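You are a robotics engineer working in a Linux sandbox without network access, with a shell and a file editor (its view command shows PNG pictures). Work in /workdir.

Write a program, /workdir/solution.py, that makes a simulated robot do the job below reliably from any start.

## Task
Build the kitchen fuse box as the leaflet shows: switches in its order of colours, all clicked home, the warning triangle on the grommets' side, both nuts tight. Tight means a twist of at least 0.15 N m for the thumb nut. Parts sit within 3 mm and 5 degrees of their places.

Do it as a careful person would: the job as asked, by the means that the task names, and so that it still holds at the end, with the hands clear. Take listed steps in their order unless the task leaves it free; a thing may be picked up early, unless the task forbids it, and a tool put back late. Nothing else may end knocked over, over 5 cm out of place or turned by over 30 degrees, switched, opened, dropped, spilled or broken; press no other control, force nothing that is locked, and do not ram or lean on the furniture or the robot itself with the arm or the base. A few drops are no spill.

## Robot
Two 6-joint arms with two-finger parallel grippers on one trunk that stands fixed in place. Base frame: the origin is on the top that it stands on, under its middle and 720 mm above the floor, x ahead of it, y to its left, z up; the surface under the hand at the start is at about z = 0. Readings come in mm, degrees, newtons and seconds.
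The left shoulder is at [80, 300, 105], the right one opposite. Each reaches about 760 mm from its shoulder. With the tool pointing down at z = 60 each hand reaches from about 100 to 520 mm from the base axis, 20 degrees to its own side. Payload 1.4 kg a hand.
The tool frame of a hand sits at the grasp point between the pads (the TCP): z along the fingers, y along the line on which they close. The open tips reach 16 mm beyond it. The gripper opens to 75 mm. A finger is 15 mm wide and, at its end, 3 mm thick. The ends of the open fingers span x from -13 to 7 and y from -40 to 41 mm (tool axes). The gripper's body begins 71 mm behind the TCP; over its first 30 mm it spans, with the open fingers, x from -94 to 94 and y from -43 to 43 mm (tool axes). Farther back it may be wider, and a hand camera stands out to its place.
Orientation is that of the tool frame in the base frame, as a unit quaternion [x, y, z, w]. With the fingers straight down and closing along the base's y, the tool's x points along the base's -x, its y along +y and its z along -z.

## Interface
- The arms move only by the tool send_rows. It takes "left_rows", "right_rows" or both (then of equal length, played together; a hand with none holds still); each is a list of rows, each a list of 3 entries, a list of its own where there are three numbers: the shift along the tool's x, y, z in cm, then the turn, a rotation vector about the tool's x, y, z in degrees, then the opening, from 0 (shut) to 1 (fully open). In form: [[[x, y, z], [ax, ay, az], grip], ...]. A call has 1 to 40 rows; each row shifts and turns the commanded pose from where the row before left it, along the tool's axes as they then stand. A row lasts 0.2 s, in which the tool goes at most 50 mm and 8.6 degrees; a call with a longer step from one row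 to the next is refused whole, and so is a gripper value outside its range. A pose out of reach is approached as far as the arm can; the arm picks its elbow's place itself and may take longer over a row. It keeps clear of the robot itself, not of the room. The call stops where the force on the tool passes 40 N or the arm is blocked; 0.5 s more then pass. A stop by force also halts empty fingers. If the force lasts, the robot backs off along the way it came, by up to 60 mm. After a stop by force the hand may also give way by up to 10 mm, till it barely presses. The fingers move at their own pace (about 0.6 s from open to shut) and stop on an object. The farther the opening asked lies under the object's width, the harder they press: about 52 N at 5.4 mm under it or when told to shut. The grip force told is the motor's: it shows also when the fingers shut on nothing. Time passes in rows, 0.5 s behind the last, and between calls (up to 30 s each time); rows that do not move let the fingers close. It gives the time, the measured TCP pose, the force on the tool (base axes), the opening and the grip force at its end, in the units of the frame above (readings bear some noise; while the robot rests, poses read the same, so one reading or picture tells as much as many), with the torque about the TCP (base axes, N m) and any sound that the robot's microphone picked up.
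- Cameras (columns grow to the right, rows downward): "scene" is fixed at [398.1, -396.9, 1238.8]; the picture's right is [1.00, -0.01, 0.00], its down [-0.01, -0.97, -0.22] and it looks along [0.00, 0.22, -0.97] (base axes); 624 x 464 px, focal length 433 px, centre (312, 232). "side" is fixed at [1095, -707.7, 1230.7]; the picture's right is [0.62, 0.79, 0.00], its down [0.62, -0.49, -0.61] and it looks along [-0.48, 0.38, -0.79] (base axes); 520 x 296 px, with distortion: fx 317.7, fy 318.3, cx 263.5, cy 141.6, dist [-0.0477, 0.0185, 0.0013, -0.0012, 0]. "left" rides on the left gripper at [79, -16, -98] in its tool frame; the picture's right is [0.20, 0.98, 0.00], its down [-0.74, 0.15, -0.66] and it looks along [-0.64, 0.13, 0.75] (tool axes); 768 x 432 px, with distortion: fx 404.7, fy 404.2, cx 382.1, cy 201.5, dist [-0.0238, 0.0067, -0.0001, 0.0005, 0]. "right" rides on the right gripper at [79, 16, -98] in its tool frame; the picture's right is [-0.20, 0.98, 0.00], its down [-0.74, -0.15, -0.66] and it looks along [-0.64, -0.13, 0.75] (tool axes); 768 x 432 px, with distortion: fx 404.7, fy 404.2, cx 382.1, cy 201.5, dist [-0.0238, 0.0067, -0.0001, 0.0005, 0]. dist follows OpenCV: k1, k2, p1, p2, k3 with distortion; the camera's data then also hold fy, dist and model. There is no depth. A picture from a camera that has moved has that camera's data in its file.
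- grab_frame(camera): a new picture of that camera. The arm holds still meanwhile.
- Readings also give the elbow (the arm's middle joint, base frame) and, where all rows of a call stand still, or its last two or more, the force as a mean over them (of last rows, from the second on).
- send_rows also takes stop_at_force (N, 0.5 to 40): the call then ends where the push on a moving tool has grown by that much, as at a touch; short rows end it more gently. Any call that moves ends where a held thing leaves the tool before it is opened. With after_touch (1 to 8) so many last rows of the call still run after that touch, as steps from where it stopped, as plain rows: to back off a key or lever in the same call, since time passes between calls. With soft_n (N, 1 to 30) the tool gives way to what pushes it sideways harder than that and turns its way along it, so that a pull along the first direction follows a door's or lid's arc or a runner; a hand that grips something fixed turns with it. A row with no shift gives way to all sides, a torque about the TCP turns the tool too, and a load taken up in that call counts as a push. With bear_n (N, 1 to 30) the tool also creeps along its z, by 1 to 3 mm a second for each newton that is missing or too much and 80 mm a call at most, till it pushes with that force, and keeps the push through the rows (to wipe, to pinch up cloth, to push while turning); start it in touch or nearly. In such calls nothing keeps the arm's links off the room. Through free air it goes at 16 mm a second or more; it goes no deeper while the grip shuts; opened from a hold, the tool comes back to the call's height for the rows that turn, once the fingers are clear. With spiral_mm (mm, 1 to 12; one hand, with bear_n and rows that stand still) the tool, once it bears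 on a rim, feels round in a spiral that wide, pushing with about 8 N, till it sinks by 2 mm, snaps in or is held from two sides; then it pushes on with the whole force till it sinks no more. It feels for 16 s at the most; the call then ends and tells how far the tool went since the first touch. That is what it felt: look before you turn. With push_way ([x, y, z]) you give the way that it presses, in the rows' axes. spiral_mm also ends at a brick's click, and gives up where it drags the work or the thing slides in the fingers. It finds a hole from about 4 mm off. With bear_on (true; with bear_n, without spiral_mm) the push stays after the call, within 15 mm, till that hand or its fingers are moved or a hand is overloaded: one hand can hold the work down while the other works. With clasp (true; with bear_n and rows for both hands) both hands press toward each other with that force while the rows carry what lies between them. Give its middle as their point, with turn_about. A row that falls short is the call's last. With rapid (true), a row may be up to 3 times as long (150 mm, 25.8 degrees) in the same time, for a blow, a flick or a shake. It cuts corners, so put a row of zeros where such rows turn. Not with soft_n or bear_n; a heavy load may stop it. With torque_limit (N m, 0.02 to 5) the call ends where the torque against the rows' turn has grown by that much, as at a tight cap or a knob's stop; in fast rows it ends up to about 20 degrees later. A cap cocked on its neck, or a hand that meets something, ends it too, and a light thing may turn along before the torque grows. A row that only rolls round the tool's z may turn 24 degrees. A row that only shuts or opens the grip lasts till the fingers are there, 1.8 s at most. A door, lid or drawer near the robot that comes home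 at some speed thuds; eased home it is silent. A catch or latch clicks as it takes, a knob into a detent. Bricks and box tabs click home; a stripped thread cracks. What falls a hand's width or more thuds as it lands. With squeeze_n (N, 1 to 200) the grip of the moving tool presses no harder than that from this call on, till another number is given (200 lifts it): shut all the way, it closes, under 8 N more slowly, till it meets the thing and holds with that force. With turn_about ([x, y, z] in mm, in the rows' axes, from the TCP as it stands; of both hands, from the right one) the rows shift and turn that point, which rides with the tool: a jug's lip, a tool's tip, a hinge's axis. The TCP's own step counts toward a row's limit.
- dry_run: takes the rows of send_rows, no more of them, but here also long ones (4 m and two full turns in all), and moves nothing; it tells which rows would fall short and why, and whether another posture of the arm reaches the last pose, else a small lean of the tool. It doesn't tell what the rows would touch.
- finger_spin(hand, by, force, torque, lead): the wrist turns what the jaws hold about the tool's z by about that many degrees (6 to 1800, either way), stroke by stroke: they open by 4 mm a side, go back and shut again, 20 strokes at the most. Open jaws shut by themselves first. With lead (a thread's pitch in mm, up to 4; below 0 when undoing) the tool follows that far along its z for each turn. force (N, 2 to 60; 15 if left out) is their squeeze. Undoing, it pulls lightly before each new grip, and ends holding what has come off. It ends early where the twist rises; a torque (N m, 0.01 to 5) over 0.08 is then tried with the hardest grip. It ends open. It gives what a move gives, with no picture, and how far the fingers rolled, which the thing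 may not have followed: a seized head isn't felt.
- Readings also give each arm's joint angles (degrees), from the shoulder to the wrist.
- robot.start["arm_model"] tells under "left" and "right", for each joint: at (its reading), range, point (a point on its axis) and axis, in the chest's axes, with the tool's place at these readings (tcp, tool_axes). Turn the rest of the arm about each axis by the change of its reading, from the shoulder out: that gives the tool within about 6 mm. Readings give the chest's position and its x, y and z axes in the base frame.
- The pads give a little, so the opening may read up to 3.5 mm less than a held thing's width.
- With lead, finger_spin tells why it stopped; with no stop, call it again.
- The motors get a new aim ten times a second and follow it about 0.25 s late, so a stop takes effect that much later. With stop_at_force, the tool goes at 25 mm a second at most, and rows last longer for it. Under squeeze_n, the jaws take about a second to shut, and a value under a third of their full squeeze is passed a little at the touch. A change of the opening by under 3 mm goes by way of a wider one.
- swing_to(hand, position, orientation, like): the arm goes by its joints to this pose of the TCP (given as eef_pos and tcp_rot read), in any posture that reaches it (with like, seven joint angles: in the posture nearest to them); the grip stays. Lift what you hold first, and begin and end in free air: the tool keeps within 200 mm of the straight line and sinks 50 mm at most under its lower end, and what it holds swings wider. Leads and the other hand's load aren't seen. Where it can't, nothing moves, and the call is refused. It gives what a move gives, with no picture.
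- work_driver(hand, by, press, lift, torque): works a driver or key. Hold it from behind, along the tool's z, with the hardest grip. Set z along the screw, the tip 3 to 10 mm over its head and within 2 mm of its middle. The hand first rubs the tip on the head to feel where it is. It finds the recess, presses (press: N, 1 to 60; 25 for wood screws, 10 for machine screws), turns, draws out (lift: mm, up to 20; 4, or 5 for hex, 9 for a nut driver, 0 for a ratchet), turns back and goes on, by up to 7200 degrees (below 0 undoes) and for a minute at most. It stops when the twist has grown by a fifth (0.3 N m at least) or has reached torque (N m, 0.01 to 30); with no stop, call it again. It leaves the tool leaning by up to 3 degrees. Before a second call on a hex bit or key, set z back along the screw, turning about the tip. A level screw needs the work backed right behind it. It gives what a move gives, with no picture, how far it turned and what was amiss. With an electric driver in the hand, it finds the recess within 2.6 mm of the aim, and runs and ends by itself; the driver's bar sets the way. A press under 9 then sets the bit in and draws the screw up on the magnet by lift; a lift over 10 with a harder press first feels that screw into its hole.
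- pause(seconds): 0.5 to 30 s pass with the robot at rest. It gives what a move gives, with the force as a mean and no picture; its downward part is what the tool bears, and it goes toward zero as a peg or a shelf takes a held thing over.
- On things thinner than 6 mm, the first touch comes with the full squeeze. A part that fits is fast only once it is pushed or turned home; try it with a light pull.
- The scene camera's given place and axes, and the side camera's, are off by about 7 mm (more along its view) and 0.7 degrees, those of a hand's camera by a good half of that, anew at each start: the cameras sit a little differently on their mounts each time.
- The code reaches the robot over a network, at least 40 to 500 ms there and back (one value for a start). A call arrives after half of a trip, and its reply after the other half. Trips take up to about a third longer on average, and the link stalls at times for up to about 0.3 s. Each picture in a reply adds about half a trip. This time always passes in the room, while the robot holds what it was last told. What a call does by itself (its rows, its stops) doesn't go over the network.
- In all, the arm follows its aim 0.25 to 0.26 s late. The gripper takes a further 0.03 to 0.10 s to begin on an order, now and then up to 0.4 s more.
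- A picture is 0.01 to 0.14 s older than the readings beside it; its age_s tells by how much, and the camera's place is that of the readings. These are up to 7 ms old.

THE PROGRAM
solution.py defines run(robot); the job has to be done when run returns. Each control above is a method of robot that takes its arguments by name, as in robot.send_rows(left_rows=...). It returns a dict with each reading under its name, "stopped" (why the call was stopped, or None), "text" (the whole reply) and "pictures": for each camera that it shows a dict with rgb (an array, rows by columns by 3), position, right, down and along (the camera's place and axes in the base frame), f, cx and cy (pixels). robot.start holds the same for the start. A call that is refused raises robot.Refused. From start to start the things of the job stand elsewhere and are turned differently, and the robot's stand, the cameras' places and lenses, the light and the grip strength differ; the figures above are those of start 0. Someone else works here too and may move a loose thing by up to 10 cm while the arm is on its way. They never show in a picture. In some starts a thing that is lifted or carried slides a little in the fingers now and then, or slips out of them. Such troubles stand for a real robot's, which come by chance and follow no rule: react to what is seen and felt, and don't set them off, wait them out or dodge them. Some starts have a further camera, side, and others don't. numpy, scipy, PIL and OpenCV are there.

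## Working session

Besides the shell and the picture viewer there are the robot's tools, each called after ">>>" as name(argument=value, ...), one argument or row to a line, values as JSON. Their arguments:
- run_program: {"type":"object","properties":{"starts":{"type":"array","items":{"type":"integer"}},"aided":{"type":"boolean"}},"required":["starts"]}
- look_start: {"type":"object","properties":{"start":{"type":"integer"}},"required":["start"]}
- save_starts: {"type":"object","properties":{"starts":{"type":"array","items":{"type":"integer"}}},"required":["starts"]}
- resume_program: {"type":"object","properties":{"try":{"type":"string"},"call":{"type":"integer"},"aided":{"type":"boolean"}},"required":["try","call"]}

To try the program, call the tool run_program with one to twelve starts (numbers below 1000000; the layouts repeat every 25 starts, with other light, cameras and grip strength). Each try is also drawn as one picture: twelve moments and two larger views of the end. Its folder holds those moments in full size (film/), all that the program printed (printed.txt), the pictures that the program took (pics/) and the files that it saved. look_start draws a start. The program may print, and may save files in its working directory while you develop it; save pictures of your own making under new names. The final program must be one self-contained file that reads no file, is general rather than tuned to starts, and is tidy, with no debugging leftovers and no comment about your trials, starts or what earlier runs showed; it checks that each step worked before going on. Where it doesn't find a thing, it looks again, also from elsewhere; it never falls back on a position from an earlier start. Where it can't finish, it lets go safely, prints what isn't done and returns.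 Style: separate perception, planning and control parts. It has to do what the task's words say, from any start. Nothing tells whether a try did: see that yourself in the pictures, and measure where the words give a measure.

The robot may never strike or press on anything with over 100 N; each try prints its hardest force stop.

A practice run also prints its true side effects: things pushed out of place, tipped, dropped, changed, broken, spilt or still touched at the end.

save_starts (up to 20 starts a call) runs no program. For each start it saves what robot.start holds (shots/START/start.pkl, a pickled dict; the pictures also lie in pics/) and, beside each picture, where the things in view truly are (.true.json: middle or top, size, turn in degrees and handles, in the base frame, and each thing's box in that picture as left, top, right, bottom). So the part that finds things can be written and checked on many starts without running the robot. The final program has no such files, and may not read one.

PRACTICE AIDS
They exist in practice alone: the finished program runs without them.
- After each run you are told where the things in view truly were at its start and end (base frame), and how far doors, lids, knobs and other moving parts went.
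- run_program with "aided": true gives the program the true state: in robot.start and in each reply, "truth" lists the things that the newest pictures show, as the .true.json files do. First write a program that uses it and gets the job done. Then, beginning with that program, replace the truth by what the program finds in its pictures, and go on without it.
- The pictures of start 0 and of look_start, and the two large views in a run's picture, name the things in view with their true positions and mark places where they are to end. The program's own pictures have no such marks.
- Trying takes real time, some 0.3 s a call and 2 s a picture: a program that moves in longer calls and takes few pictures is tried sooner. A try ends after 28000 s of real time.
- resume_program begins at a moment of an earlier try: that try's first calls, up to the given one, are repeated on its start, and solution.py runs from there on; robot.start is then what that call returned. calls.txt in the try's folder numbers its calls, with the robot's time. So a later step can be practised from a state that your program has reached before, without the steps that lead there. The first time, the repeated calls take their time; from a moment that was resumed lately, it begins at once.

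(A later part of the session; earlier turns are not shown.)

```bash
cd /workdir; cat src/70_job.py
```

```text
# ======================================================================================================
# The job
# ======================================================================================================


class Job:
    """Finds the box and the parts, then fills the seats in the leaflet's order."""

    PATIENCE = 14
    SEAT_TIME = 1500

    def __init__(self, robot):
        self.seats = leaflet_seats()
        self.kinds = list(dict.fromkeys(seat.kind for seat in self.seats))
        self.world = World(robot, self.kinds + [kind.holder for kind in self.kinds if kind.holder])
        self.workers = {hand: Worker(self.world, hand) for hand in self.world.hands}
        self.active = self.workers[self.world.hands[0]]
        self.overhead = [name for name in ('scene', 'side') if name in robot.start['pictures']]
        self.done, self.given_up, self.failed, self.failed_views, self.presses = [], [], [], [], 0

    def worker(self, hand):
        """The worker for a hand, with the other arm out of its way."""
        if self.active.hand is not hand:
            self.active.park()
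            self.active = self.workers[hand]
        return self.active

    def worker_near(self, point):
        """The worker whose arm stands nearer to a point, with some liking for the one at work."""
        return self.worker(min(self.workers, key=lambda hand: np.linalg.norm(hand.model.base - point) - 150 * (hand is self.active.hand)))

    # Finding things

    def overviews(self):
        """Views of the middle of the table: from the fixed cameras, then from each hand."""
        for name in self.overhead:
            yield self.world.view(name)
        for hand, y in itertools.product(self.workers, (0, 150, -150)):
            self.worker(hand).face(np.array([[330.0, y, 20]]), 400)
            yield self.world.look(hand)

    def locate_box(self):
        for view in self.overviews():
            pose = find_box(view, view.arms + self.world.fixtures)
            if pose is not None:
                self.world.box = Piece(self.world.belief, base_shape(), pose, on_table(pose, 30, 5))
                return self.world.refine(view, self.world.box)
        raise Trouble('the box is not to be seen')

    def survey(self, kinds, looks):
        """Looks over the table till all parts of the kinds are found and proven, or the looks are used up."""
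        ground, near = Ground(self.world), (self.world.spills or [self.world.box.middle])[-1]
        ground.take_in(self.world.view('scene'))
        for _ in range(looks):
            if not self.world.unsure(kinds):
                break
            points = ground.next_target(near)
            near = points.mean(0)
            try:
                worker = self.worker_near(near)
                worker.narrow()
                worker.face(points, 320, used=[view.pose[:3, 3] for view in ground.views])
            except SETBACKS:
                self.active.recover()
            view = self.active.look()
            Review(self.world, view, ground.views)
            ground.take_in(view)
        self.given_up = self.world.unsure(self.kinds)
        self.world.lift_fences()
        return ground

    def prepare(self):
        self.world.fences = [UNSURVEYED]
        for worker in self.workers.values():
            worker.park()
        self.locate_box()
        for hand in self.workers:
            self.worker(hand).calibrate()
        self.active.park()
        view = self.world.view('scene')
        self.world.refine(view, self.world.box)
        self.world.scenery = find_stands(view, self.world.box.pose, view.arms + self.world.things())
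        self.world.fences = self.survey(self.kinds, 36).fences()
        self.world.surveyed = True

    # Bringing parts to their seats

    def transfer(self, part, held=None):
        seat = next(seat for seat in self.seats if seat.kind is part.kind and not seat.part)
        return Transfer(self.world.hands, self.world.space(part), self.world.box.pose, seat, self.failed, held)

    def way_clearing(self, part):
        """The move that puts aside a neighbour which keeps a part from being taken, alone or with others; and that neighbour."""
        others = [other for other in self.world.loose() if other is not part and other.kind.grasps]
        others = sorted(others, key=lambda other: np.linalg.norm(other.middle - part.middle))[:4]

        def frees(*removed):
            transfer = self.transfer(part)
            transfer.space = self.world.space(part, *removed)
            return transfer.first_move(part.pose) is not None

        if frees(*others):
            for other in itertools.chain(filter(frees, others), others):
                move = self.transfer(other).aside_move(other.pose, part.middle)
                if move:
                    return move, other
        self.world.unsettle(part.middle)
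        raise Trouble(f'there is no way to take the {part.kind.name}')

    def next_move(self, seat):
        """The best move toward filling a seat, and the part that it is for."""
        unsure = self.world.unsure(self.kinds)
        self.given_up = [kind for kind in self.given_up if kind in unsure]
        if len(unsure) > len(self.given_up):
            self.survey([kind for kind in unsure if kind not in self.given_up], 7)
        if not self.world.loose(seat.kind):
            self.survey([seat.kind], 20)
        parts = self.world.loose(seat.kind)
        if not parts:
            raise Trouble(f'the {seat.kind.name} is not to be found')
        options = [option for option in ((self.transfer(part).first_move(part.pose), part) for part in parts) if option[0]]
        return min(options, key=lambda option: option[0].cost) if options else self.way_clearing(parts[0])

    def bring(self, seat):
        """Makes one move with the part in hand, or else with the part that is to be taken next."""
        worker = self.active
        if worker.load:
            moves = (self.transfer(worker.load, held).onward_move(worker.hand) for held in (worker.hold, copy.copy(worker.grasp)))
            move = next(filter(None, moves), None)
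            if move is None:
                raise Trouble(f'there is no place to set the {worker.load.kind.name} down')
        else:
            move, part = self.next_move(seat)
            worker = self.worker(move.hand)
        try:
            if not worker.load:
                worker.take(part, move.grasp, self.failed_views)
            if move.way == 'seat':
                worker.insert(seat, move.target)
            else:
                (worker.drag if move.way == 'drag' else worker.set_down)(move.target)
        except Trouble:
            self.failed.append(move)
            self.failed_views.append(worker.hand.camera.pose[:3, 3])
            raise

    def press(self, seat):
        spot = apply(seat.part.pose, seat.spot)
        for hand in sorted(self.workers, key=lambda hand: hand is not self.active.hand):
            attitude = pressing_attitude(hand, self.world.space(), spot)
            if attitude is not None:
                self.presses += 1
                return self.worker(hand).press(seat, attitude)
        raise Trouble(f'the {seat.kind.name} cannot be pressed on')

    def secure(self, seat):
        """Checks the part in a seat and presses or turns it home, or gives it up; tells whether it sits as it should."""
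        part, seen = seat.part, self.active.inspect(seat)
        if seat.home:
            return True
        if not seen:
            seat.part = None
            self.world.forget(part)
            raise Trouble(f'the {seat.kind.name} is not seen in its seat')
        if seat.way == 'screw' and seat.takes(part.local, 6, 17, 12):
            hand, grasp = turning_hold(self.world.hands, self.world.space(part), seat.kind, self.world.box.pose @ seat.pose)
            self.worker(hand).tighten(seat, grasp)
            return seat.home
        if not seat.takes(part.local, 3, seat.catch + 1.5, 8) or self.presses > 2:
            seat.part, self.presses = None, 0
            self.world.take_out(part)
            raise Trouble(f'the {seat.kind.name} sits badly')
        if seat.way == 'slide' and seat.takes(part.local, 3, 2, 8) or self.presses > 1 and seat.takes(part.local, 1.6, 2, 8):
            return True
        self.press(seat)
        return False

    def press_again(self):
        """Presses on the parts that click, the latest first, till the one that has popped out is home again."""
        for seat in [seat for seat in self.done[::-1] if seat.way == 'click']:
            try:
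                self.press(seat)
                if seat.home:
                    return
            except SETBACKS:
                self.active.recover()

    def recover(self, seat):
        """Frees the hand; a part that it has lost is looked for in its seat if it was close to that, or else on the table."""
        lost = self.active.recover()
        if lost and lost.kind is seat.kind and np.linalg.norm(seat.miss(inverse(self.world.box.pose) @ lost.pose)[:3]) < 15:
            self.world.put_in(lost)
            seat.part = lost
        elif lost:
            self.world.forget(lost)
            self.world.unsettle(lost.middle)

    def fill(self, seat):
        """Fills a seat, with a limited number of moves and within a limited time."""
        self.failed, self.failed_views, self.presses = [], [], 0
        deadline = self.active.arm.reply['t'] + self.SEAT_TIME
        for worker in self.workers.values():
            worker.arm.sounds.clear()
        for _ in range(self.PATIENCE):
            try:
                if not seat.part:
                    self.bring(seat)
                elif self.secure(seat):
                    return self.done.append(seat)
            except SETBACKS as trouble:
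                print(f'Trying again, as {trouble}.')
                self.recover(seat)
                if self.active.arm.reply['t'] > deadline:
                    break
        raise Trouble(f'the {seat.kind.name} could not be fitted')

    def build(self, seat):
        """Fills a seat, and sees to it if another part was heard to pop out meanwhile."""
        self.fill(seat)
        sounds = [sound for worker in self.workers.values() for sound in worker.arm.sounds]
        if 'pop' in sounds and sounds.count('snap') - sounds.count('pop') < seat.home:
            self.press_again()

    def finish(self):
        """Sets down what is still held, takes the hands clear and tells what is not done."""
        for attempt in range(5):
            try:
                if self.active.load and attempt < 3:
                    self.bring(None)
                elif self.active.load:
                    self.active.abandon()
                self.active.park()
                break
            except SETBACKS:
                self.active.recover()
        undone = [seat.kind.name for seat in self.seats if seat not in self.done]
        print('Not done: ' + ', '.join(undone) + '.' if undone else 'The fuse box is built.')


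def run(robot):
    job = Job(robot)
    try:
        job.prepare()
        for seat in job.seats:
            job.build(seat)
    except SETBACKS as trouble:
        print(f'Stopped, as {trouble}.')
    job.finish()
```

```bash
cd /workdir; cat src/42_search.py
```

```text
# ======================================================================================================
# Perception: finding things
# ======================================================================================================

WORK_AREA = np.array([380, 680])
UNSURVEYED = Thing(Shape([block((-200, 900), both(1300), (0, 85), GREY),
                          prism('y', [(400, 85), (900, 85), (900, 190), (600, 190)], *both(1300), GREY)]), np.eye(4))


def rightness(view, shape, pose, screens):
    """How much better a shape suits a view at a pose than turned round."""
    return preference(view, Thing(shape, pose), Thing(shape, pose @ HALF_TURN), screens)


def best_fit(view, shape, candidates, screens, across):
    """The best good fit, and its pose, from candidate poses on the table; (NO_FIT, None) where there is none."""
    def fitted(pose):
        fit = align(view, Thing(shape, pose), screens, on_table(pose, across, 5, across / 2, across / 4))
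        return (fit, pose @ from_twist(fit.twist)) if fit.good else (NO_FIT, None)

    fit, pose = max(map(fitted, candidates), key=lambda result: result[0].score, default=(NO_FIT, None))
    return fitted(pose @ HALF_TURN) if fit.good and rightness(view, shape, pose, screens) < 0 else (fit, pose)


def find_box(view, screens, expected=None):
    """Where the fuse box's base is in a view, anywhere before the robot or about at an expected pose; None if it isn't."""
    if expected is None:
        centre, radius, yaws = np.array([330.0, 0]), (230, 420), range(0, 360, 10)
    else:
        centre, radius, yaws = expected[:2, 3], 90, yaw_of(expected) + np.arange(-15, 16, 5)
    shape = base_shape()
    found = template_search(view, shape, [turn('z', yaw) for yaw in yaws], centre, radius, screens)
    return best_fit(view, shape, [pose for _, pose in found], screens, 8 if expected is None else 16)[1]


def find_stands(view, box, screens):
    """The leaflet stands in a view; they face the robot."""
    stands, shape, headings = [], stand_shape(), [turn('z', yaw) for yaw in range(-110, -69, 5)]
    for _ in range(2):
        found = [(score, Thing(shape, pose)) for y in (-600, 0, 600) for score, pose in
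                 template_search(view, shape, headings, box[:2, 3] + [90, y], (130, 300), screens + stands, 1)]
        score, stand = max(found, key=lambda result: result[0])
        if score < 0.5:
            break
        stand.pose = stand.pose @ from_twist(align(view, stand, screens + stands, on_table(stand.pose, 12, 3)).twist)
        stands.append(stand)
    return stands


def shown_share(view, thing, screens):
    return in_sight(view, view.pose, screens, upper_points(thing)).mean()


def see_through(view, thing, margin=3):
    """Share of a thing's place in a view that shows the bare table for a margin around, though the thing should hide it."""
    offset = thing.middle - view.pose[:3, 3]
    if offset @ view.pose[:3, 2] < 0.5 * np.linalg.norm(offset):
        return 0.0
    grid = pixel_grid(view, thing, 900)
    _, colour, _, owner = cast([thing], view.pose[:3, 3], view.rays(grid))
    opaque = (owner == 0) & (colour[:, None] != [WOOD, PALE_WOOD, BROWN, GLASS, BRASS, NICKEL]).any(2).all(1)
    columns, rows = grid.reshape(-1, 2)[opaque].astype(int).T
    return float((view.bareness[rows, columns] > 1.2 + margin * view.focal[0] / np.linalg.norm(offset)).sum() / (opaque.sum() + 40))


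def overflow(view, thing, colour):
    """Share of a narrow band round a thing in a view that shows a colour, as it would if the thing were part of a larger one."""
    scale = view.focal[0] / np.linalg.norm(thing.middle - view.pose[:3, 3])
    body = painted(thing.shape, np.ones(len(thing.shape.solids)), np.zeros(3), view.project(apply(thing.pose, thing.shape.corners)), view.size)
    apart = cv2.distanceTransform((body < 0).astype(np.uint8), cv2.DIST_L2, 3) - 1
    tones = tone(view.rgb[(apart > 2 * scale) & (apart < 7 * scale)])
    return float((likeness(tones, colour) > np.maximum(likeness(tones, BROWN), 0.3)).sum() / (len(tones) + 1))


def remoteness(box, points):
    """About 0 for points within the working ground round the box, and 1 at its border."""
    return (((points - box.middle)[..., :2] / [400, 600]) ** 12).sum(-1)


class Sighting(Thing):
    """A kind of part that fits a view at a pose, flat or leaning, where its key colour shows at a pixel."""

    def __init__(self, kind, seed, score, pose, leaning=False):
        super().__init__(kind.shape, pose)
        self.kind, self.seed, self.score, self.leaning = kind, seed, score, leaning


class Review:
    """Checks the loose parts in a view, forgets those that are gone and looks for those that are missing.

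    A part that fits badly or is not proven yet has to compete with all that looks alike. A new part must not stand
    where one of the witnesses, which are earlier views, shows the bare table.
    """

    STEP = 3
    RANGE = 520
    LIKELY = 0.88

    def __init__(self, world, view, witnesses=()):
        self.world, self.view, self.witnesses, self.origin = world, view, list(witnesses), view.pose[:3, 3]
        self.confirmed, self.doubted = [], {}
        for part in sorted(world.loose(), key=self._distance):
            if part.kind.grasps or not part.sure:
                self._check(part)
        self.wanted = world.unsure(world.kinds) + [part.kind for part in self.doubted]
        if self.wanted:
            self._search()
        for part, score in self.doubted.items():
            part.proven |= score > 0
            part.score -= 0.2 * (score == 0 and shown_share(view, part, world.screens(part)) > 0.6)
            if part.score < self.LIKELY - 0.05:
                world.forget(part)
        self.confirmed = [part for part in self.confirmed if part in world.parts]

    def _distance(self, thing):
        return np.linalg.norm(thing.middle - self.origin)

    def _merit(self, kind, pose, fit, leaning=False):
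        """1 for a fit at its kind's par; less for a part that is leaning, lies far off or has toppled without a cause."""
        toppled = pose[2, 2] < 0.7 and not kind.holder and not self.world.spilled(pose[:3, 3])
        doubts = 0.15 * toppled + 0.05 * leaning + 0.3 * min(remoteness(self.world.box, pose[:3, 3]), 1.5)
        return 1 + fit.score - kind.par - doubts if fit.good else 0.0

    def _check(self, part):
        world, view = self.world, self.view
        share = shown_share(view, part, world.screens(part))
        if share < 0.2 or self._distance(part) > self.RANGE:
            return
        fit = world.track(view, part, part.slack(4, 5)) if share > 0.5 else world.refine(view, part)
        backward = fit.good and share > 0.6 and rightness(view, part.shape, part.pose, world.screens(part)) < -0.15
        if backward or not fit.good and see_through(view, part) > 0.2:
            return world.forget(part)
        if fit.good:
            self.confirmed.append(part)
        score = self._merit(part.kind, part.pose, fit, part.leaning)
        anew = not part.proven and unit(part.middle - self.origin) @ part.first_ray < 0.975
        if share > 0.6:
            part.score = max(part.score, score)
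            part.proven |= anew and score > 1.25
            if not fit.good or anew and not part.proven:
                self.doubted[part] = score

    def _search(self):
        view, size = self.view, self.view.size // self.STEP
        self.pixels = (np.stack(np.meshgrid(np.arange(size[0]), np.arange(size[1])), -1) + 0.5) * self.STEP - 0.5
        self.rays = view.rays(self.pixels)
        self.tones = tone(cv2.resize(view.rgb, tuple(size), interpolation=cv2.INTER_AREA))
        self.likes = {colour: likeness(self.tones, colour) for colour in PALETTE}
        self.best = np.max(list(self.likes.values()), 0)
        ground = view.on_level(self.pixels, 20).reshape(size[1], size[0], 3)
        distance = np.linalg.norm(ground - self.origin, axis=2)
        self.areas = (self.STEP * distance / view.focal[0]) ** 2
        self.open = (distance < self.RANGE + 60) & (np.abs(ground[..., :2] - self.world.box.pose[:2, 3]) < WORK_AREA + 50).all(2)
        self.spilled = self.open & self.world.spilled(ground)
        self.open &= ~self._spread(cast(self.world.scenery + self.world.fixtures + view.arms, self.origin, self.rays)[3] >= 0)
        self._explain(self.world.things(*self.doubted))
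        for family in ('bright', 'dark', 'pale'):
            if any(kind.family == family for kind in self.wanted):
                for sighting in self._sightings([kind for kind in self.world.kinds if kind.family == family]):
                    self._adopt(sighting)
            self._explain([part for part, score in self.doubted.items() if part.kind.family == family and score])

    def _spread(self, mask):
        return cv2.dilate(mask.reshape(self.open.shape).astype(np.uint8), np.ones((3, 3))) > 0

    def _explain(self, things):
        """Rules out the pixels where things show; round a spill, where a part may lie on them, only those that have their colours."""
        _, colours, _, owner = cast(things, self.origin, self.rays)
        for colour in np.unique(colours[owner >= 0], axis=0):
            alike = likeness(self.tones, colour) > 0.25 * self.best
            self.open &= ~(self._spread((owner >= 0) & (colours == colour).all(1)) & (alike | ~self.spilled))

    def _seeds(self, kind):
        """The middles of the unexplained patches that have the kind's key colour and a likely size, largest first.

        A holder has no such patch; it is screwed down square to the box, and its pattern is scanned for.
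        """
        if not kind.grasps:
            headings = [turn('z', yaw_of(self.world.box.pose) + angle) for angle in (0, 90)]
            centre = self.view.on_level(self.view.size * [0.5, 0.4], 0)[0, :2]
            found = template_search(self.view, kind.shape, headings, centre, 220, self.world.screens(), 1)
            return [self.view.project(apply(pose, kind.key_point)) for score, pose in found if score > 0.27]
        like = self.likes[kind.key]
        count, labels = cv2.connectedComponents((self.open & (like > 0.45) & (like > 0.7 * self.best)).astype(np.uint8))
        areas = np.bincount(labels.ravel(), self.areas.ravel())
        least = np.where(np.bincount(labels.ravel(), self.spilled.ravel()) > 0, 0.015, 0.12)
        likely = [label for label in range(1, count) if least[label] < areas[label] / kind.key_area < 5]
        return [self.pixels[labels == label].mean(0) for label in sorted(likely, key=lambda label: -areas[label])[:4]]

    def _rivals(self, seed):
        """The doubted parts that fit badly or would show at a pixel."""
        return [part for part, score in self.doubted.items() if not score or cast([part], self.origin, self.view.rays(seed))[3][0] == 0]

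    def _best(self, kind, seed, fits, screens, leaning=False):
        """The best likely sighting from pairs of a fit and its pose; None if there is none."""
        sightings = []
        for fit, pose in fits:
            score = self._merit(kind, pose, fit, leaning) if fit.good else 0
            if score > self.LIKELY and self._possible(Thing(kind.shape, pose if leaning else kind.laid(pose)), screens, 0.12 + max(score - 1, 0) / 2):
                sightings.append(Sighting(kind, seed, score - 0.8 * max(overflow(self.view, Thing(kind.shape, pose), kind.key) - 0.1, 0), pose, leaning))
        return max((sighting for sighting in sightings if sighting.score > self.LIKELY), key=lambda sighting: sighting.score, default=None)

    def _flat(self, kind, seed):
        """The best sighting at a pixel of a part that rests on the table."""
        screens, shape, fits = self.world.screens(*self._rivals(seed)), kind.shape, []
        for rest in kind.rests:
            anchor, upright = apply(rest, kind.key_point), rest is kind.rests[0]
            poses = [turn('z', yaw) @ shift(*-anchor[:2]) @ rest for yaw in range(0, 360 // len(kind.twins) if upright else 360, 12)]
            found = template_search(self.view, shape, poses, self.view.on_level(seed, anchor[2])[0, :2], 24, screens, 2)
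            poses = [pose for score, pose in found if score > 0.27 and self._possible(Thing(shape, pose), screens, 0.25)]
            fits.append(best_fit(self.view, shape, poses[:1 + (upright or bool(kind.holder))], screens, 4))
        return self._best(kind, seed, fits, screens)

    def _leaning(self, kind, seed):
        """The best sighting at a pixel of a part that leans or lies on other things."""
        view, rivals, shape, poses, fits = self.view, self._rivals(seed), kind.shape, [], []
        centre, screens, space = view.on_level(seed, 30)[0, :2], self.world.screens(*rivals), Space(self.world.things(*rivals))
        for rest in kind.leanings:
            anchor = apply(rest, kind.key_point)
            place = view.on_level(seed, anchor[2])[0, :2] - centre
            poses += [planar(*place, yaw) @ shift(*-anchor[:2]) @ rest for yaw in range(0, 360, 18)]
        for score, pose in template_search(view, shape, poses, centre, 20, screens, 7):
            if score > 0.4:
                nearer = np.array([shift(*unit(self.origin - pose[:3, 3]) * step) @ pose for step in range(0, 110, 4)])
                pose = nearer[np.argmax(space.clearance(nearer, skin_balls(shape)) > -4)]
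                for distance, angle in ((4, 8), (3, 5)):
                    fit = align(view, Thing(shape, pose), screens, anyhow(shape, distance, angle))
                    pose = pose @ from_twist(fit.twist)
                fits += [(fit, pose)] * bool(apply(pose, shape.corners)[:, 2].min() > -7)
        return self._best(kind, seed, fits, screens, True)

    def _possible(self, thing, screens, tolerance):
        """Whether a thing may be at its place; a hand's camera is less sure of its aim than a fixed one."""
        def denies(witness):
            return see_through(witness, thing, np.linalg.norm(thing.middle - witness.pose[:3, 3]) / (40 if witness.camera.parent else 280)) > tolerance

        return ((np.abs(thing.middle - self.world.box.middle)[:2] < WORK_AREA).all() and shown_share(self.view, thing, screens) > 0.45
                and see_through(self.view, thing) < tolerance and not any(map(denies, self.witnesses)))

    def _sightings(self, rivals):
        """Sightings of the wanted kinds among some rivals, and of the other rivals at the same places; the best first."""
        found = []
        for kind in sorted(rivals, key=lambda kind: kind not in self.wanted):
            seeds = self._seeds(kind)
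            for seed in seeds:
                near = [other for other in found if np.linalg.norm(other.seed - seed) * self._distance(other) < 22 * self.view.focal[0]]
                if (near or kind in self.wanted) and not any(other.kind is kind and other.score > 1.1 for other in near):
                    found += filter(None, [self._flat(kind, seed)])
            for seed in [seed for seed in seeds if self.world.spilled(self.view.on_level(seed, 20)[0])][:2]:
                scores = [other.score for other in found if other.kind is kind] + [self.doubted.get(part, 0) for part in self.world.loose(kind)]
                if kind in self.wanted and kind.grasps and max(scores, default=0) < 1.08:
                    found += filter(None, [self._leaning(kind, seed)])
        return sorted(found, key=lambda sighting: -sighting.score)

    def _clashes(self, sighting, thing):
        """Whether a sighting and a thing cannot both be where they are; undisturbed parts keep out of each other's bounds."""
        def enters(a, b):
            points = apply(inverse(b.pose) @ a.pose, a.shape.skin)
            return ((points > b.shape.low + 3.5) & (points < b.shape.high - 3.5)).all(1).any()

        if sighting.kind.holder and thing.shape is sighting.kind.holder.shape:
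            return False
        if np.linalg.norm(sighting.middle - thing.middle) < 9:
            return True
        if thing in self.world.scenery:
            return thing.shape.distance(apply(inverse(thing.pose), [sighting.middle]))[0] < 0
        if self.world.spilled(sighting.middle) or sighting.kind.holder and thing.shape is self.world.box.shape:
            return max(overlap(sighting, thing), overlap(thing, sighting)) > 4.5 + 2 * sighting.leaning
        return enters(sighting, thing) or enters(thing, sighting)

    def _adopt(self, sighting):
        """Adds a part for a sighting, in the place of less likely ones if need be."""
        world, kind = self.world, sighting.kind
        losers = [part for part in self.doubted if self._clashes(sighting, part)]
        if any(self.doubted[part] > sighting.score - 0.06 for part in losers):
            return
        if any(self._clashes(sighting, thing) for thing in world.things(*self.doubted)):
            return
        if not world.missing([kind]) and not any(part.kind is kind for part in losers):
            losers += sorted(world.loose(kind), key=lambda part: part.score)[:1]
            if not losers or losers[-1].kind is not kind or losers[-1].score > sighting.score - 0.06:
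                return
        for part in losers:
            world.forget(part)
            self.doubted.pop(part, None)
        ray = unit(sighting.middle - self.origin)
        if sighting.leaning:
            part = world.add(kind, sighting.pose, 5, sighting.score, ray, True)
        else:
            part = world.add(kind, kind.laid(sighting.pose), 10, sighting.score, ray)
        if not world.refine(self.view, part, sighting.pose).good:
            return world.forget(part)
        self._explain([part])


class Ground:
    """What a series of views has shown of the table, cell by cell."""

    PITCH = 10

    def __init__(self, world):
        self.world = world
        xs, ys = (middle + np.arange(-half, half + 1, self.PITCH) for middle, half in zip(world.box.middle, WORK_AREA))
        self.cells = np.stack(np.meshgrid(xs, ys, [0]), -1)[:, :, 0]
        self.bare, self.pale = np.zeros((2,) + self.cells.shape[:2], bool)
        self.fenced = self._under([fence for fence in world.fences if fence is not UNSURVEYED])
        self.looks, self.views = 2.0 * self.fenced, {}

    def _under(self, things):
        covered = np.zeros(self.bare.shape, np.uint8)
        for thing in things:
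            corners = (apply(thing.pose, thing.shape.corners) - self.cells[0, 0])[:, :2] / self.PITCH
            cv2.fillConvexPoly(covered, cv2.convexHull(np.rint(corners).astype(np.int32)), 1)
        return cv2.dilate(covered, np.ones((3, 3))) > 0

    def _hidden(self, things, origin, which):
        hidden = np.zeros(which.shape, bool)
        hidden[which] = cast(things, origin, unit(self.cells[which] - origin))[3] >= 0
        return hidden

    def take_in(self, view):
        origin, pixels = view.pose[:3, 3], view.project(self.cells)
        distance = np.linalg.norm(self.cells - origin, axis=2)
        shown = view.inside(pixels, 10) & ((self.cells - origin) @ view.pose[:3, 2] > 0.3 * distance) & (origin[2] > 0.3 * distance)
        shown &= ~self._hidden(view.arms, origin, shown)
        self.bare |= shown & (cv2.remap(view.bareness, pixels.astype(np.float32), None, cv2.INTER_NEAREST) > 4 * view.focal[0] / distance)
        self.pale |= shown & (likeness(tone(view.sample(pixels)), WHITE) > 0.6)
        self.looks += shown & (distance < Review.RANGE - 60)
        self.views[view] = shown

    def _foreign(self):
        """The cells at which something showed that is neither the table nor a known thing, and those under known things."""
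        things = self.world.things()
        foreign, taken = np.zeros(self.bare.shape, bool), self._under(things)
        for view, shown in self.views.items():
            asked = shown & ~self.bare & ~taken & ~foreign
            foreign |= asked & ~self._hidden(things, view.pose[:3, 3], asked)
        return foreign, taken

    def next_target(self, near):
        """Points where a look is most likely to find something, with a liking for those close to a point."""
        foreign, taken = self._foreign()
        doubt = np.where(self.bare, 0.004, np.where(foreign, 1, 0.15)) * ~taken * 0.25 ** self.looks
        doubt = np.maximum(doubt, self._under([part for part in self.world.loose() if not part.sure]) * 0.5 ** self.looks)
        doubt += 4 * (foreign & self.world.spilled(self.cells)) * 0.7 ** self.looks * ~self.fenced
        doubt /= 1 + 10 * remoteness(self.world.box, self.cells)
        chances = np.sqrt(cv2.GaussianBlur(doubt, (0, 0), 5)) / (1 + np.linalg.norm(self.cells - near, axis=2) / 400)
        around = np.linalg.norm(self.cells - self.cells.reshape(-1, 3)[chances.argmax()], axis=2)
        self.looks += 0.7 * (around < 80)
        weights = (doubt * np.exp(-(around / 110) ** 2)).ravel() + 1e-30
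        return self.cells.reshape(-1, 3)[np.random.default_rng(0).choice(len(weights), 30, p=weights / weights.sum())] + [0, 0, 15]

    def fences(self):
        """Blocks over foreign things, high ones over pale things, and beyond the ground that was surveyed."""
        foreign = cv2.morphologyEx(self._foreign()[0].astype(np.uint8), cv2.MORPH_OPEN, np.ones((3, 3))) > 0
        tall = cv2.morphologyEx((foreign & self.pale).astype(np.uint8), cv2.MORPH_OPEN, np.ones((5, 5))) > 0
        blocks = [block((-200, 900), (side * WORK_AREA[1], side * 1300) + self.world.box.pose[1, [3, 3]], (0, 130), GREY) for side in (-1, 1)]
        for mask, height in ((foreign, 28), (tall, 150)):
            for column in range(0, mask.shape[1], 3):
                ends = np.flatnonzero(np.diff(np.r_[0, mask[:, column:column + 3].any(1), 0])).reshape(-1, 2)
                xs = self.cells[0, column, 0] + np.array([-0.5, 2.5]) * self.PITCH
                blocks += [block(xs, self.cells[0, 0, 1] + (run - 0.5) * self.PITCH, (0, height), GREY) for run in ends]
        return [Thing(Shape([solid]), np.eye(4)) for solid in blocks]
```

```bash
cd /workdir; cat src/60_skills.py
```

```text
# ======================================================================================================
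# Control: skills of one hand
# ======================================================================================================


class Worker:
    """One arm that looks, takes, carries and fits parts."""

    PROBES = np.array([(0, 0), (0, 0), (0.8, 0.6), (-0.8, -0.6), (0.6, -0.9), (-0.6, 0.9)])
    RUNNING_SQUEEZE = 15
    SPIRAL = np.array([shift(*(0.7 + step / 20) * np.array([np.cos(step / 2), np.sin(step / 2)])) for step in range(38)])
    SLACK_TWIST = 0.18
    TIGHT_TWIST = 0.32

    def __init__(self, world, hand):
        self.world, self.hand, self.arm = world, hand, Arm(world.robot, hand)
        self.load, self.grasp = None, None

    # Going and looking

    def travel(self, goals):
        """Goes by a free path to the first of the postures to which there is one."""
        opening = round(self.grasp.width if self.load else self.arm.grip * FULL_OPENING)
        balls = hand_hull(opening, 6)
        if self.load:
            balls = np.vstack([balls, skin_balls(self.load.shape, self.load.local)])
        for goal in [goal for goal in goals if goal is not None][:3]:
            path = find_path(self.hand, self.world.space(self.load), balls, opening, goal)
            if path is not None:
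                self.arm.follow(path)
                return self.arm.regain_aim()
        raise Trouble('there is no free path')

    def park(self):
        goals = [PARKED + [more, 0, 0, 0, 0, 0] for more in (0, 15, -15)]
        if min(np.abs(goal - self.hand.joints).max() for goal in goals) > 5:
            self.travel(goals)

    def narrow(self):
        """Brings the empty fingers together, so that they hide less of the camera's picture."""
        if self.hand.opening > 8:
            self.arm.set_grip(5)

    def face(self, points, distance, near=None, used=()):
        """Goes to where the camera sees some points well, close to a posture and off the places used."""
        near = self.hand.joints if near is None else near
        self.travel(viewpoints(self.hand, round(self.arm.grip * FULL_OPENING), self.world.space(), self.world.things(), points, distance, near, used))

    def look(self):
        view = self.world.look(self.hand)
        for landmark in self.world.landmarks:
            self.world.refine(view, landmark)
        return view

    def calibrate(self):
        """Learns the joints' offsets from views of the box from three sides."""
        box, used, seen = self.world.box, [], 0
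        self.narrow()
        for _ in range(7):
            self.face(upper_points(box), 300, used=used)
            view = self.world.look(self.hand)
            used.append(view.pose[:3, 3])
            guess = find_box(view, self.world.screens(box), box.pose)
            seen += guess is not None and self.world.refine(view, box, guess).good
            if seen == 3:
                return
        raise Trouble(f'the {self.hand.side} hand does not see the box')

    def check_loose(self, part):
        """Makes sure that a loose part is about where it is thought to be, and checks on its neighbours."""
        self.world.belief.loosen(part, part.slack(1.5, 2))
        if part not in Review(self.world, self.look()).confirmed:
            raise Trouble(f'the {part.kind.name} is not seen where it was')

    def watch(self):
        """Looks at the held part and what lies round it; tells whether the part is seen in the fingers."""
        return self.world.track_held(self.look(), self.load).good

    def inspect(self, seat):
        """Looks at a part in the box, and from a second side if it seems off its seat; tells whether it is seen there."""
        part, used, seen = seat.part, [], 0
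        if seat.home:
            part.local = shift(*-seat.miss(part.local)[:3]) @ part.local
        self.world.belief.reset(part, spreads(1.5, 1.5, 1.5, 1.5))
        for _ in range(3):
            self.face(upper_points(part), 220, used=used)
            view = self.look()
            used.append(view.pose[:3, 3])
            seen += self.world.track(view, part, covariance(spreads(4, 4, 5, 5))).good
            if seen == 2 or seen and (seat.home or seat.takes(part.local, 2, 2, 4)):
                break
        return seen > 0

    # Taking and leaving

    def holds(self, grasp):
        return max(grasp.width - 4.5, 1) < self.hand.opening < grasp.width + 2

    def take(self, part, grasp, failures=()):
        """Grips a loose part; it is looked at from other places than the failures'."""
        self.face(upper_points(part), 220, leaned(self.hand, part.pose @ grasp.pose @ grasp.back), failures)
        part.question()
        self.check_loose(part)
        spare, crowded = fingers_spare(self.world.space(part), part.pose, grasp)
        if np.isinf(crowded):
            raise Trouble(f'there is no room for the fingers at the {part.kind.name}')
        self.arm.grip = grasp.opening(spare) / FULL_OPENING
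        self.travel([leaned(self.hand, part.pose @ grasp.pose @ grasp.back, 15)])
        self.check_loose(part)
        self.arm.settle(part.pose @ grasp.pose @ grasp.back, PAD, spreads(1.3, 4, 2, 2), 3)
        self.arm.straight(part.pose @ grasp.pose, 5)
        self.arm.settle(part.pose @ grasp.pose, PAD, spreads(0.9, 1, 1.2, 1.5), 4)
        self.arm.set_grip(0)
        if not self.holds(grasp):
            self.arm.set_grip(grasp.opening(spare))
            self.arm.straight(self.hand.pose @ grasp.back, learn=False)
            self.world.belief.loosen(part, part.slack(4, 8))
            raise Trouble(f'the fingers missed the {part.kind.name}')
        self.world.attach(part, self.hand, grasp.square)
        self.load, self.grasp = part, grasp.square
        self.arm.burden = Arm.NO_BURDEN if grasp.weak else (part.kind.weight, apply(part.local, part.shape.middle))

    @property
    def hold(self):
        """The grasp as it has come to be."""
        return Grasp(inverse(self.load.local), self.grasp.width, back=self.grasp.back)

    def tool_for(self, pose):
        """The tool's pose that gives the held part a pose."""
        return pose @ inverse(self.load.local)

    def lift(self):
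        """Raises the held part straight up till it is free."""
        rises = np.array([shift(z=z) for z in range(10, 71, 10)])
        room = self.world.space(self.load).clearance(rises @ self.load.pose, skin_balls(self.load.shape))
        self.arm.straight(rises[np.argmax(room > 3)] @ self.hand.pose, learn=False)

    def let_go(self, opening, way):
        """Opens the fingers a little and draws them back to a pose."""
        self.arm.set_grip(opening)
        self.load, self.grasp, self.arm.burden = None, None, Arm.NO_BURDEN
        self.arm.straight(way, learn=False)

    def leave(self):
        """Lets go of the held part, which rests on the table."""
        part, grasp = self.load, self.hold
        self.world.put_down(part)
        self.let_go(grasp.opening(fingers_spare(self.world.space(part), part.pose, grasp)[0]), self.hand.pose @ grasp.back)

    def set_down(self, place):
        """Carries the held part to a place on the table and leaves it there."""
        part = self.load
        self.lift()
        self.travel([leaned(self.hand, self.tool_for(shift(z=20) @ place), 15)])
        self.watch()
        self.arm.settle(self.tool_for(LIFT @ place), part.local[:3, 3], spreads(4, 3, 1, 3), 3)
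        self.arm.straight(self.tool_for(shift(z=-1) @ place), 3, False)
        self.arm.push(self.tool_for(place), 3, apply(part.local, part.shape.middle))
        self.arm.relax()
        if apply(part.pose, part.shape.corners)[:, 2].min() > 6:
            raise Trouble(f'something lies under the {part.kind.name}')
        self.leave()

    def drag(self, place):
        """Slides the held part over the table to a place and leaves it there."""
        self.arm.straight(shift(z=1) @ self.tool_for(place), 5, False)
        self.leave()

    def abandon(self):
        """Lowers the held part onto whatever lies under it, and lets go."""
        falls = np.array([shift(z=-z) for z in range(0, 200, 2)])
        room = Space(self.world.things(self.load)).clearance(falls @ self.load.pose, skin_balls(self.load.shape))
        with contextlib.suppress(Trouble):
            self.arm.straight(falls[np.argmax(room < 1)] @ self.hand.pose, 4, False)
        self.world.forget(self.load)
        self.let_go(self.grasp.opening(LOOSE), shift(z=25) @ self.hand.pose)

    def recover(self):
        """Frees the hand after a trouble; gives the part, if any, that has left its fingers."""
        lost = None
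        if self.arm.grip == 0:
            self.arm.set_grip(0)
            if self.load and not self.holds(self.grasp):
                lost, self.load, self.grasp, self.arm.burden = self.load, None, None, Arm.NO_BURDEN
            if not self.load and self.hand.opening > 1:
                self.arm.set_grip(self.hand.opening + LOOSE)
        if not self.load and self.world.space(lost).clearance(self.hand.pose[None], hand_hull(round(self.hand.opening)))[0] < 8:
            with contextlib.suppress(Trouble):
                self.arm.straight(shift(z=20) @ self.hand.pose, learn=False)
        return lost

    # Fitting

    def miss(self, seat, part):
        """The twist by which a part is thought to be off its seat."""
        return seat.miss(inverse(self.world.box.pose) @ part.pose)

    def height(self, seat, part):
        return self.miss(seat, part)[2]

    def insert(self, seat, target):
        """Carries the held part to its seat, where it is to have the target pose, and fits it.

        If it does not go in, or strays and does not click, it is tried again a little to the side and against its drift.
        """
        def tool(offset):
            return self.tool_for(self.world.box.pose @ offset @ target)

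        def check(offset):
            if gap(self.hand.pose, tool(offset))[0] > 25:
                raise Trouble(f'something is in the way of the {part.kind.name}')
            if not self.watch():
                raise Trouble(f'the {part.kind.name} is not seen in the fingers')
            if seat_room(self.world.space(part), seat, tool(np.eye(4)), self.grasp.width) < -1.5:
                raise Trouble(f'the {part.kind.name} has slid too far in the fingers')

        part, drift = self.load, np.zeros(2)
        if seat.way == 'screw':
            target = inverse(self.world.box.pose) @ self.nut_stroke(seat, inverse(part.local))[1] @ part.local
        self.lift()
        self.travel([leaned(self.hand, tool(seat.entry[0]), 15)])
        check(seat.entry[0])
        for count, probe in enumerate(self.PROBES):
            aside, since = shift(*probe - drift), len(self.arm.sounds)
            self.arm.straight(tool(aside @ seat.entry[-1]), 4)
            check(seat.entry[-1])
            self.arm.settle(tool(aside @ seat.entry[-1]), part.local[:3, 3], spreads(0.5, 1.5, 0.7, 0.7))
            went_in = (self.start_thread if seat.way == 'screw' else self.drive)(seat, tool(aside))
            miss = self.miss(seat, part)[:2]
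            strayed = seat.way == 'click' and not self.arm.sounds[since:] and np.linalg.norm(miss) > 1.6 and count < 3
            if went_in and not strayed:
                self.world.put_in(part)
                seat.part = part
                self.let_go(self.grasp.opening(LOOSE + 1), shift(z=18) @ self.hand.pose)
                seat.home = seat.way == 'click' and self.arm.clicked(since)
                return
            drift = np.clip(drift + 0.5 * np.clip(miss - probe, -2, 2), -1.5, 1.5) * (seat.way != 'screw')
        self.arm.straight(tool(seat.entry[0]), 4, False)
        raise Trouble(f'the {part.kind.name} does not go in')

    def bear_down(self, seat, pose, point, height, forces):
        """Goes to a pose of the tool and pushes ever harder, till there is a click or the height shows that it is of no use."""
        since = len(self.arm.sounds)
        self.arm.straight(pose, 2.5, False)
        with contextlib.suppress(Trouble):
            for force in forces:
                if self.arm.clicked(since) or (force > 8 and (height() > seat.catch or seat.way == 'slide' and height() < 0.8)):
                    break
                self.arm.push(shift(z=max(height(), 0) - 1) @ pose, force, point)
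        self.arm.relax()
        return 'snap' in self.arm.sounds[since:]

    def drive(self, seat, tool):
        """Lowers the held part into its seat and pushes it home; tells whether it went in."""
        snapped = self.bear_down(seat, tool, self.load.local[:3, 3], lambda: self.height(seat, self.load), (4, 8, 12, 17))
        return snapped or self.watch() and self.height(seat, self.load) < seat.catch

    def press(self, seat, attitude):
        """Presses a part that is in its seat home, with the tips of the shut fingers."""
        def tool(height):
            return shift(*apply(seat.part.pose, seat.spot) + [0, 0, height]) @ attitude @ shift(*-FINGERTIP)

        since = len(self.arm.sounds)
        self.arm.set_grip(0)
        self.travel([leaned(self.hand, tool(14), 15)])
        self.world.refine(self.look(), seat.part)
        self.arm.settle(tool(8), FINGERTIP, spreads(1, 2, 3, 4), 4)
        self.bear_down(seat, tool(-1), FINGERTIP, lambda: 1.0, (4, 8, 12, 17, 23))
        self.arm.straight(tool(20), learn=False)
        seat.home = self.arm.clicked(since)

    # Screwing

    def nut_stroke(self, seat, grip):
        """The tool's poses for a stroke on a nut at the height of its seat."""
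        poses = stroke(self.hand, self.world.space(self.load, seat.part), self.world.box.pose @ seat.pose, grip)
        if len(poses) < 5:
            raise Trouble('there is no room to turn the nut')
        return poses

    def start_thread(self, seat, tool):
        """Sets the held nut on its stud, feeling round for it if need be, and gives it a first turn; tells whether it is on."""
        nut, point = self.load, self.load.local[:3, 3]
        self.arm.straight(shift(z=5) @ tool, 2.5, False)
        if self.height(seat, nut) > seat.catch:
            self.arm.sweep(shift(z=self.height(seat, nut) - 2) @ self.SPIRAL @ tool, 3, point)
        self.arm.push(shift(z=self.height(seat, nut) - 1) @ tool, 3, point)
        height = self.height(seat, nut)
        if height > seat.catch:
            return False
        self.arm.set_grip(0, self.RUNNING_SQUEEZE)
        self.arm.sweep(shift(z=height - 0.5) @ self.nut_stroke(seat, inverse(nut.local)), 3, point)
        self.arm.relax()
        return True

    def resists(self):
        """Turns the gripped nut on in small steps; tells whether the twist against it stays high."""
        twists = []
        for _ in range(7):
            twists.append(self.arm.sweep([about(apply(self.hand.pose, PAD), turn('z', -3.2)) @ self.hand.pose], 1, PAD))
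            if len(twists) > 1 and max(twists[-2:]) < self.SLACK_TWIST:
                break
            if len(twists) > 2 and min(twists[-3:]) > self.TIGHT_TWIST:
                return True
        return False

    def measure(self, seat):
        """Looks how high a nut stands on its stud."""
        self.world.belief.loosen(seat.part, np.r_[0.3, 0.3, 1.5, 0, 0, 0])
        if not self.world.refine(self.look(), seat.part).good:
            raise Trouble('the nut is not seen on its stud')

    def tighten(self, seat, grasp):
        """Runs a nut down stroke by stroke with a light grip, and tries its twist with the hardest grip after each."""
        nut, poses = seat.part, self.nut_stroke(seat, grasp.pose)
        nut.local = shift(z=self.height(seat, nut)) @ seat.pose
        self.world.belief.reset(nut, spreads(0.6, 1.5, 0.5, 1))
        self.arm.grip = NUT_OPENING / FULL_OPENING
        self.travel([leaned(self.hand, shift(z=self.height(seat, nut) + 18) @ poses[0], 15)])
        for count in range(3600 // (STROKE_STEP * (len(poses) - 3)) + 4):
            if count % 3 == 0:
                self.measure(seat)
                poses = self.nut_stroke(seat, grasp.pose)
            level = shift(z=max(self.height(seat, nut), 0)) @ poses
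            self.arm.straight(level[0], 4, False)
            self.arm.settle(level[0], PAD, spreads(1.8, 2, 3, 6), 2)
            self.arm.set_grip(0, self.RUNNING_SQUEEZE)
            with contextlib.suppress(Trouble):
                self.arm.sweep(level[:-3], 2, PAD)
            self.arm.relax()
            self.arm.set_grip(0)
            tight = self.holds(grasp) and self.resists()
            self.arm.relax()
            self.arm.set_grip(NUT_OPENING)
            if tight:
                self.arm.straight(shift(z=20) @ self.hand.pose, learn=False)
                self.measure(seat)
                seat.home = self.height(seat, nut) < 5
                return
            self.arm.follow(self.hand.readings_for(shift(z=2) @ level[-4::-1]), False)
            self.arm.regain_aim()
        raise Trouble('the nut does not get tight')
```

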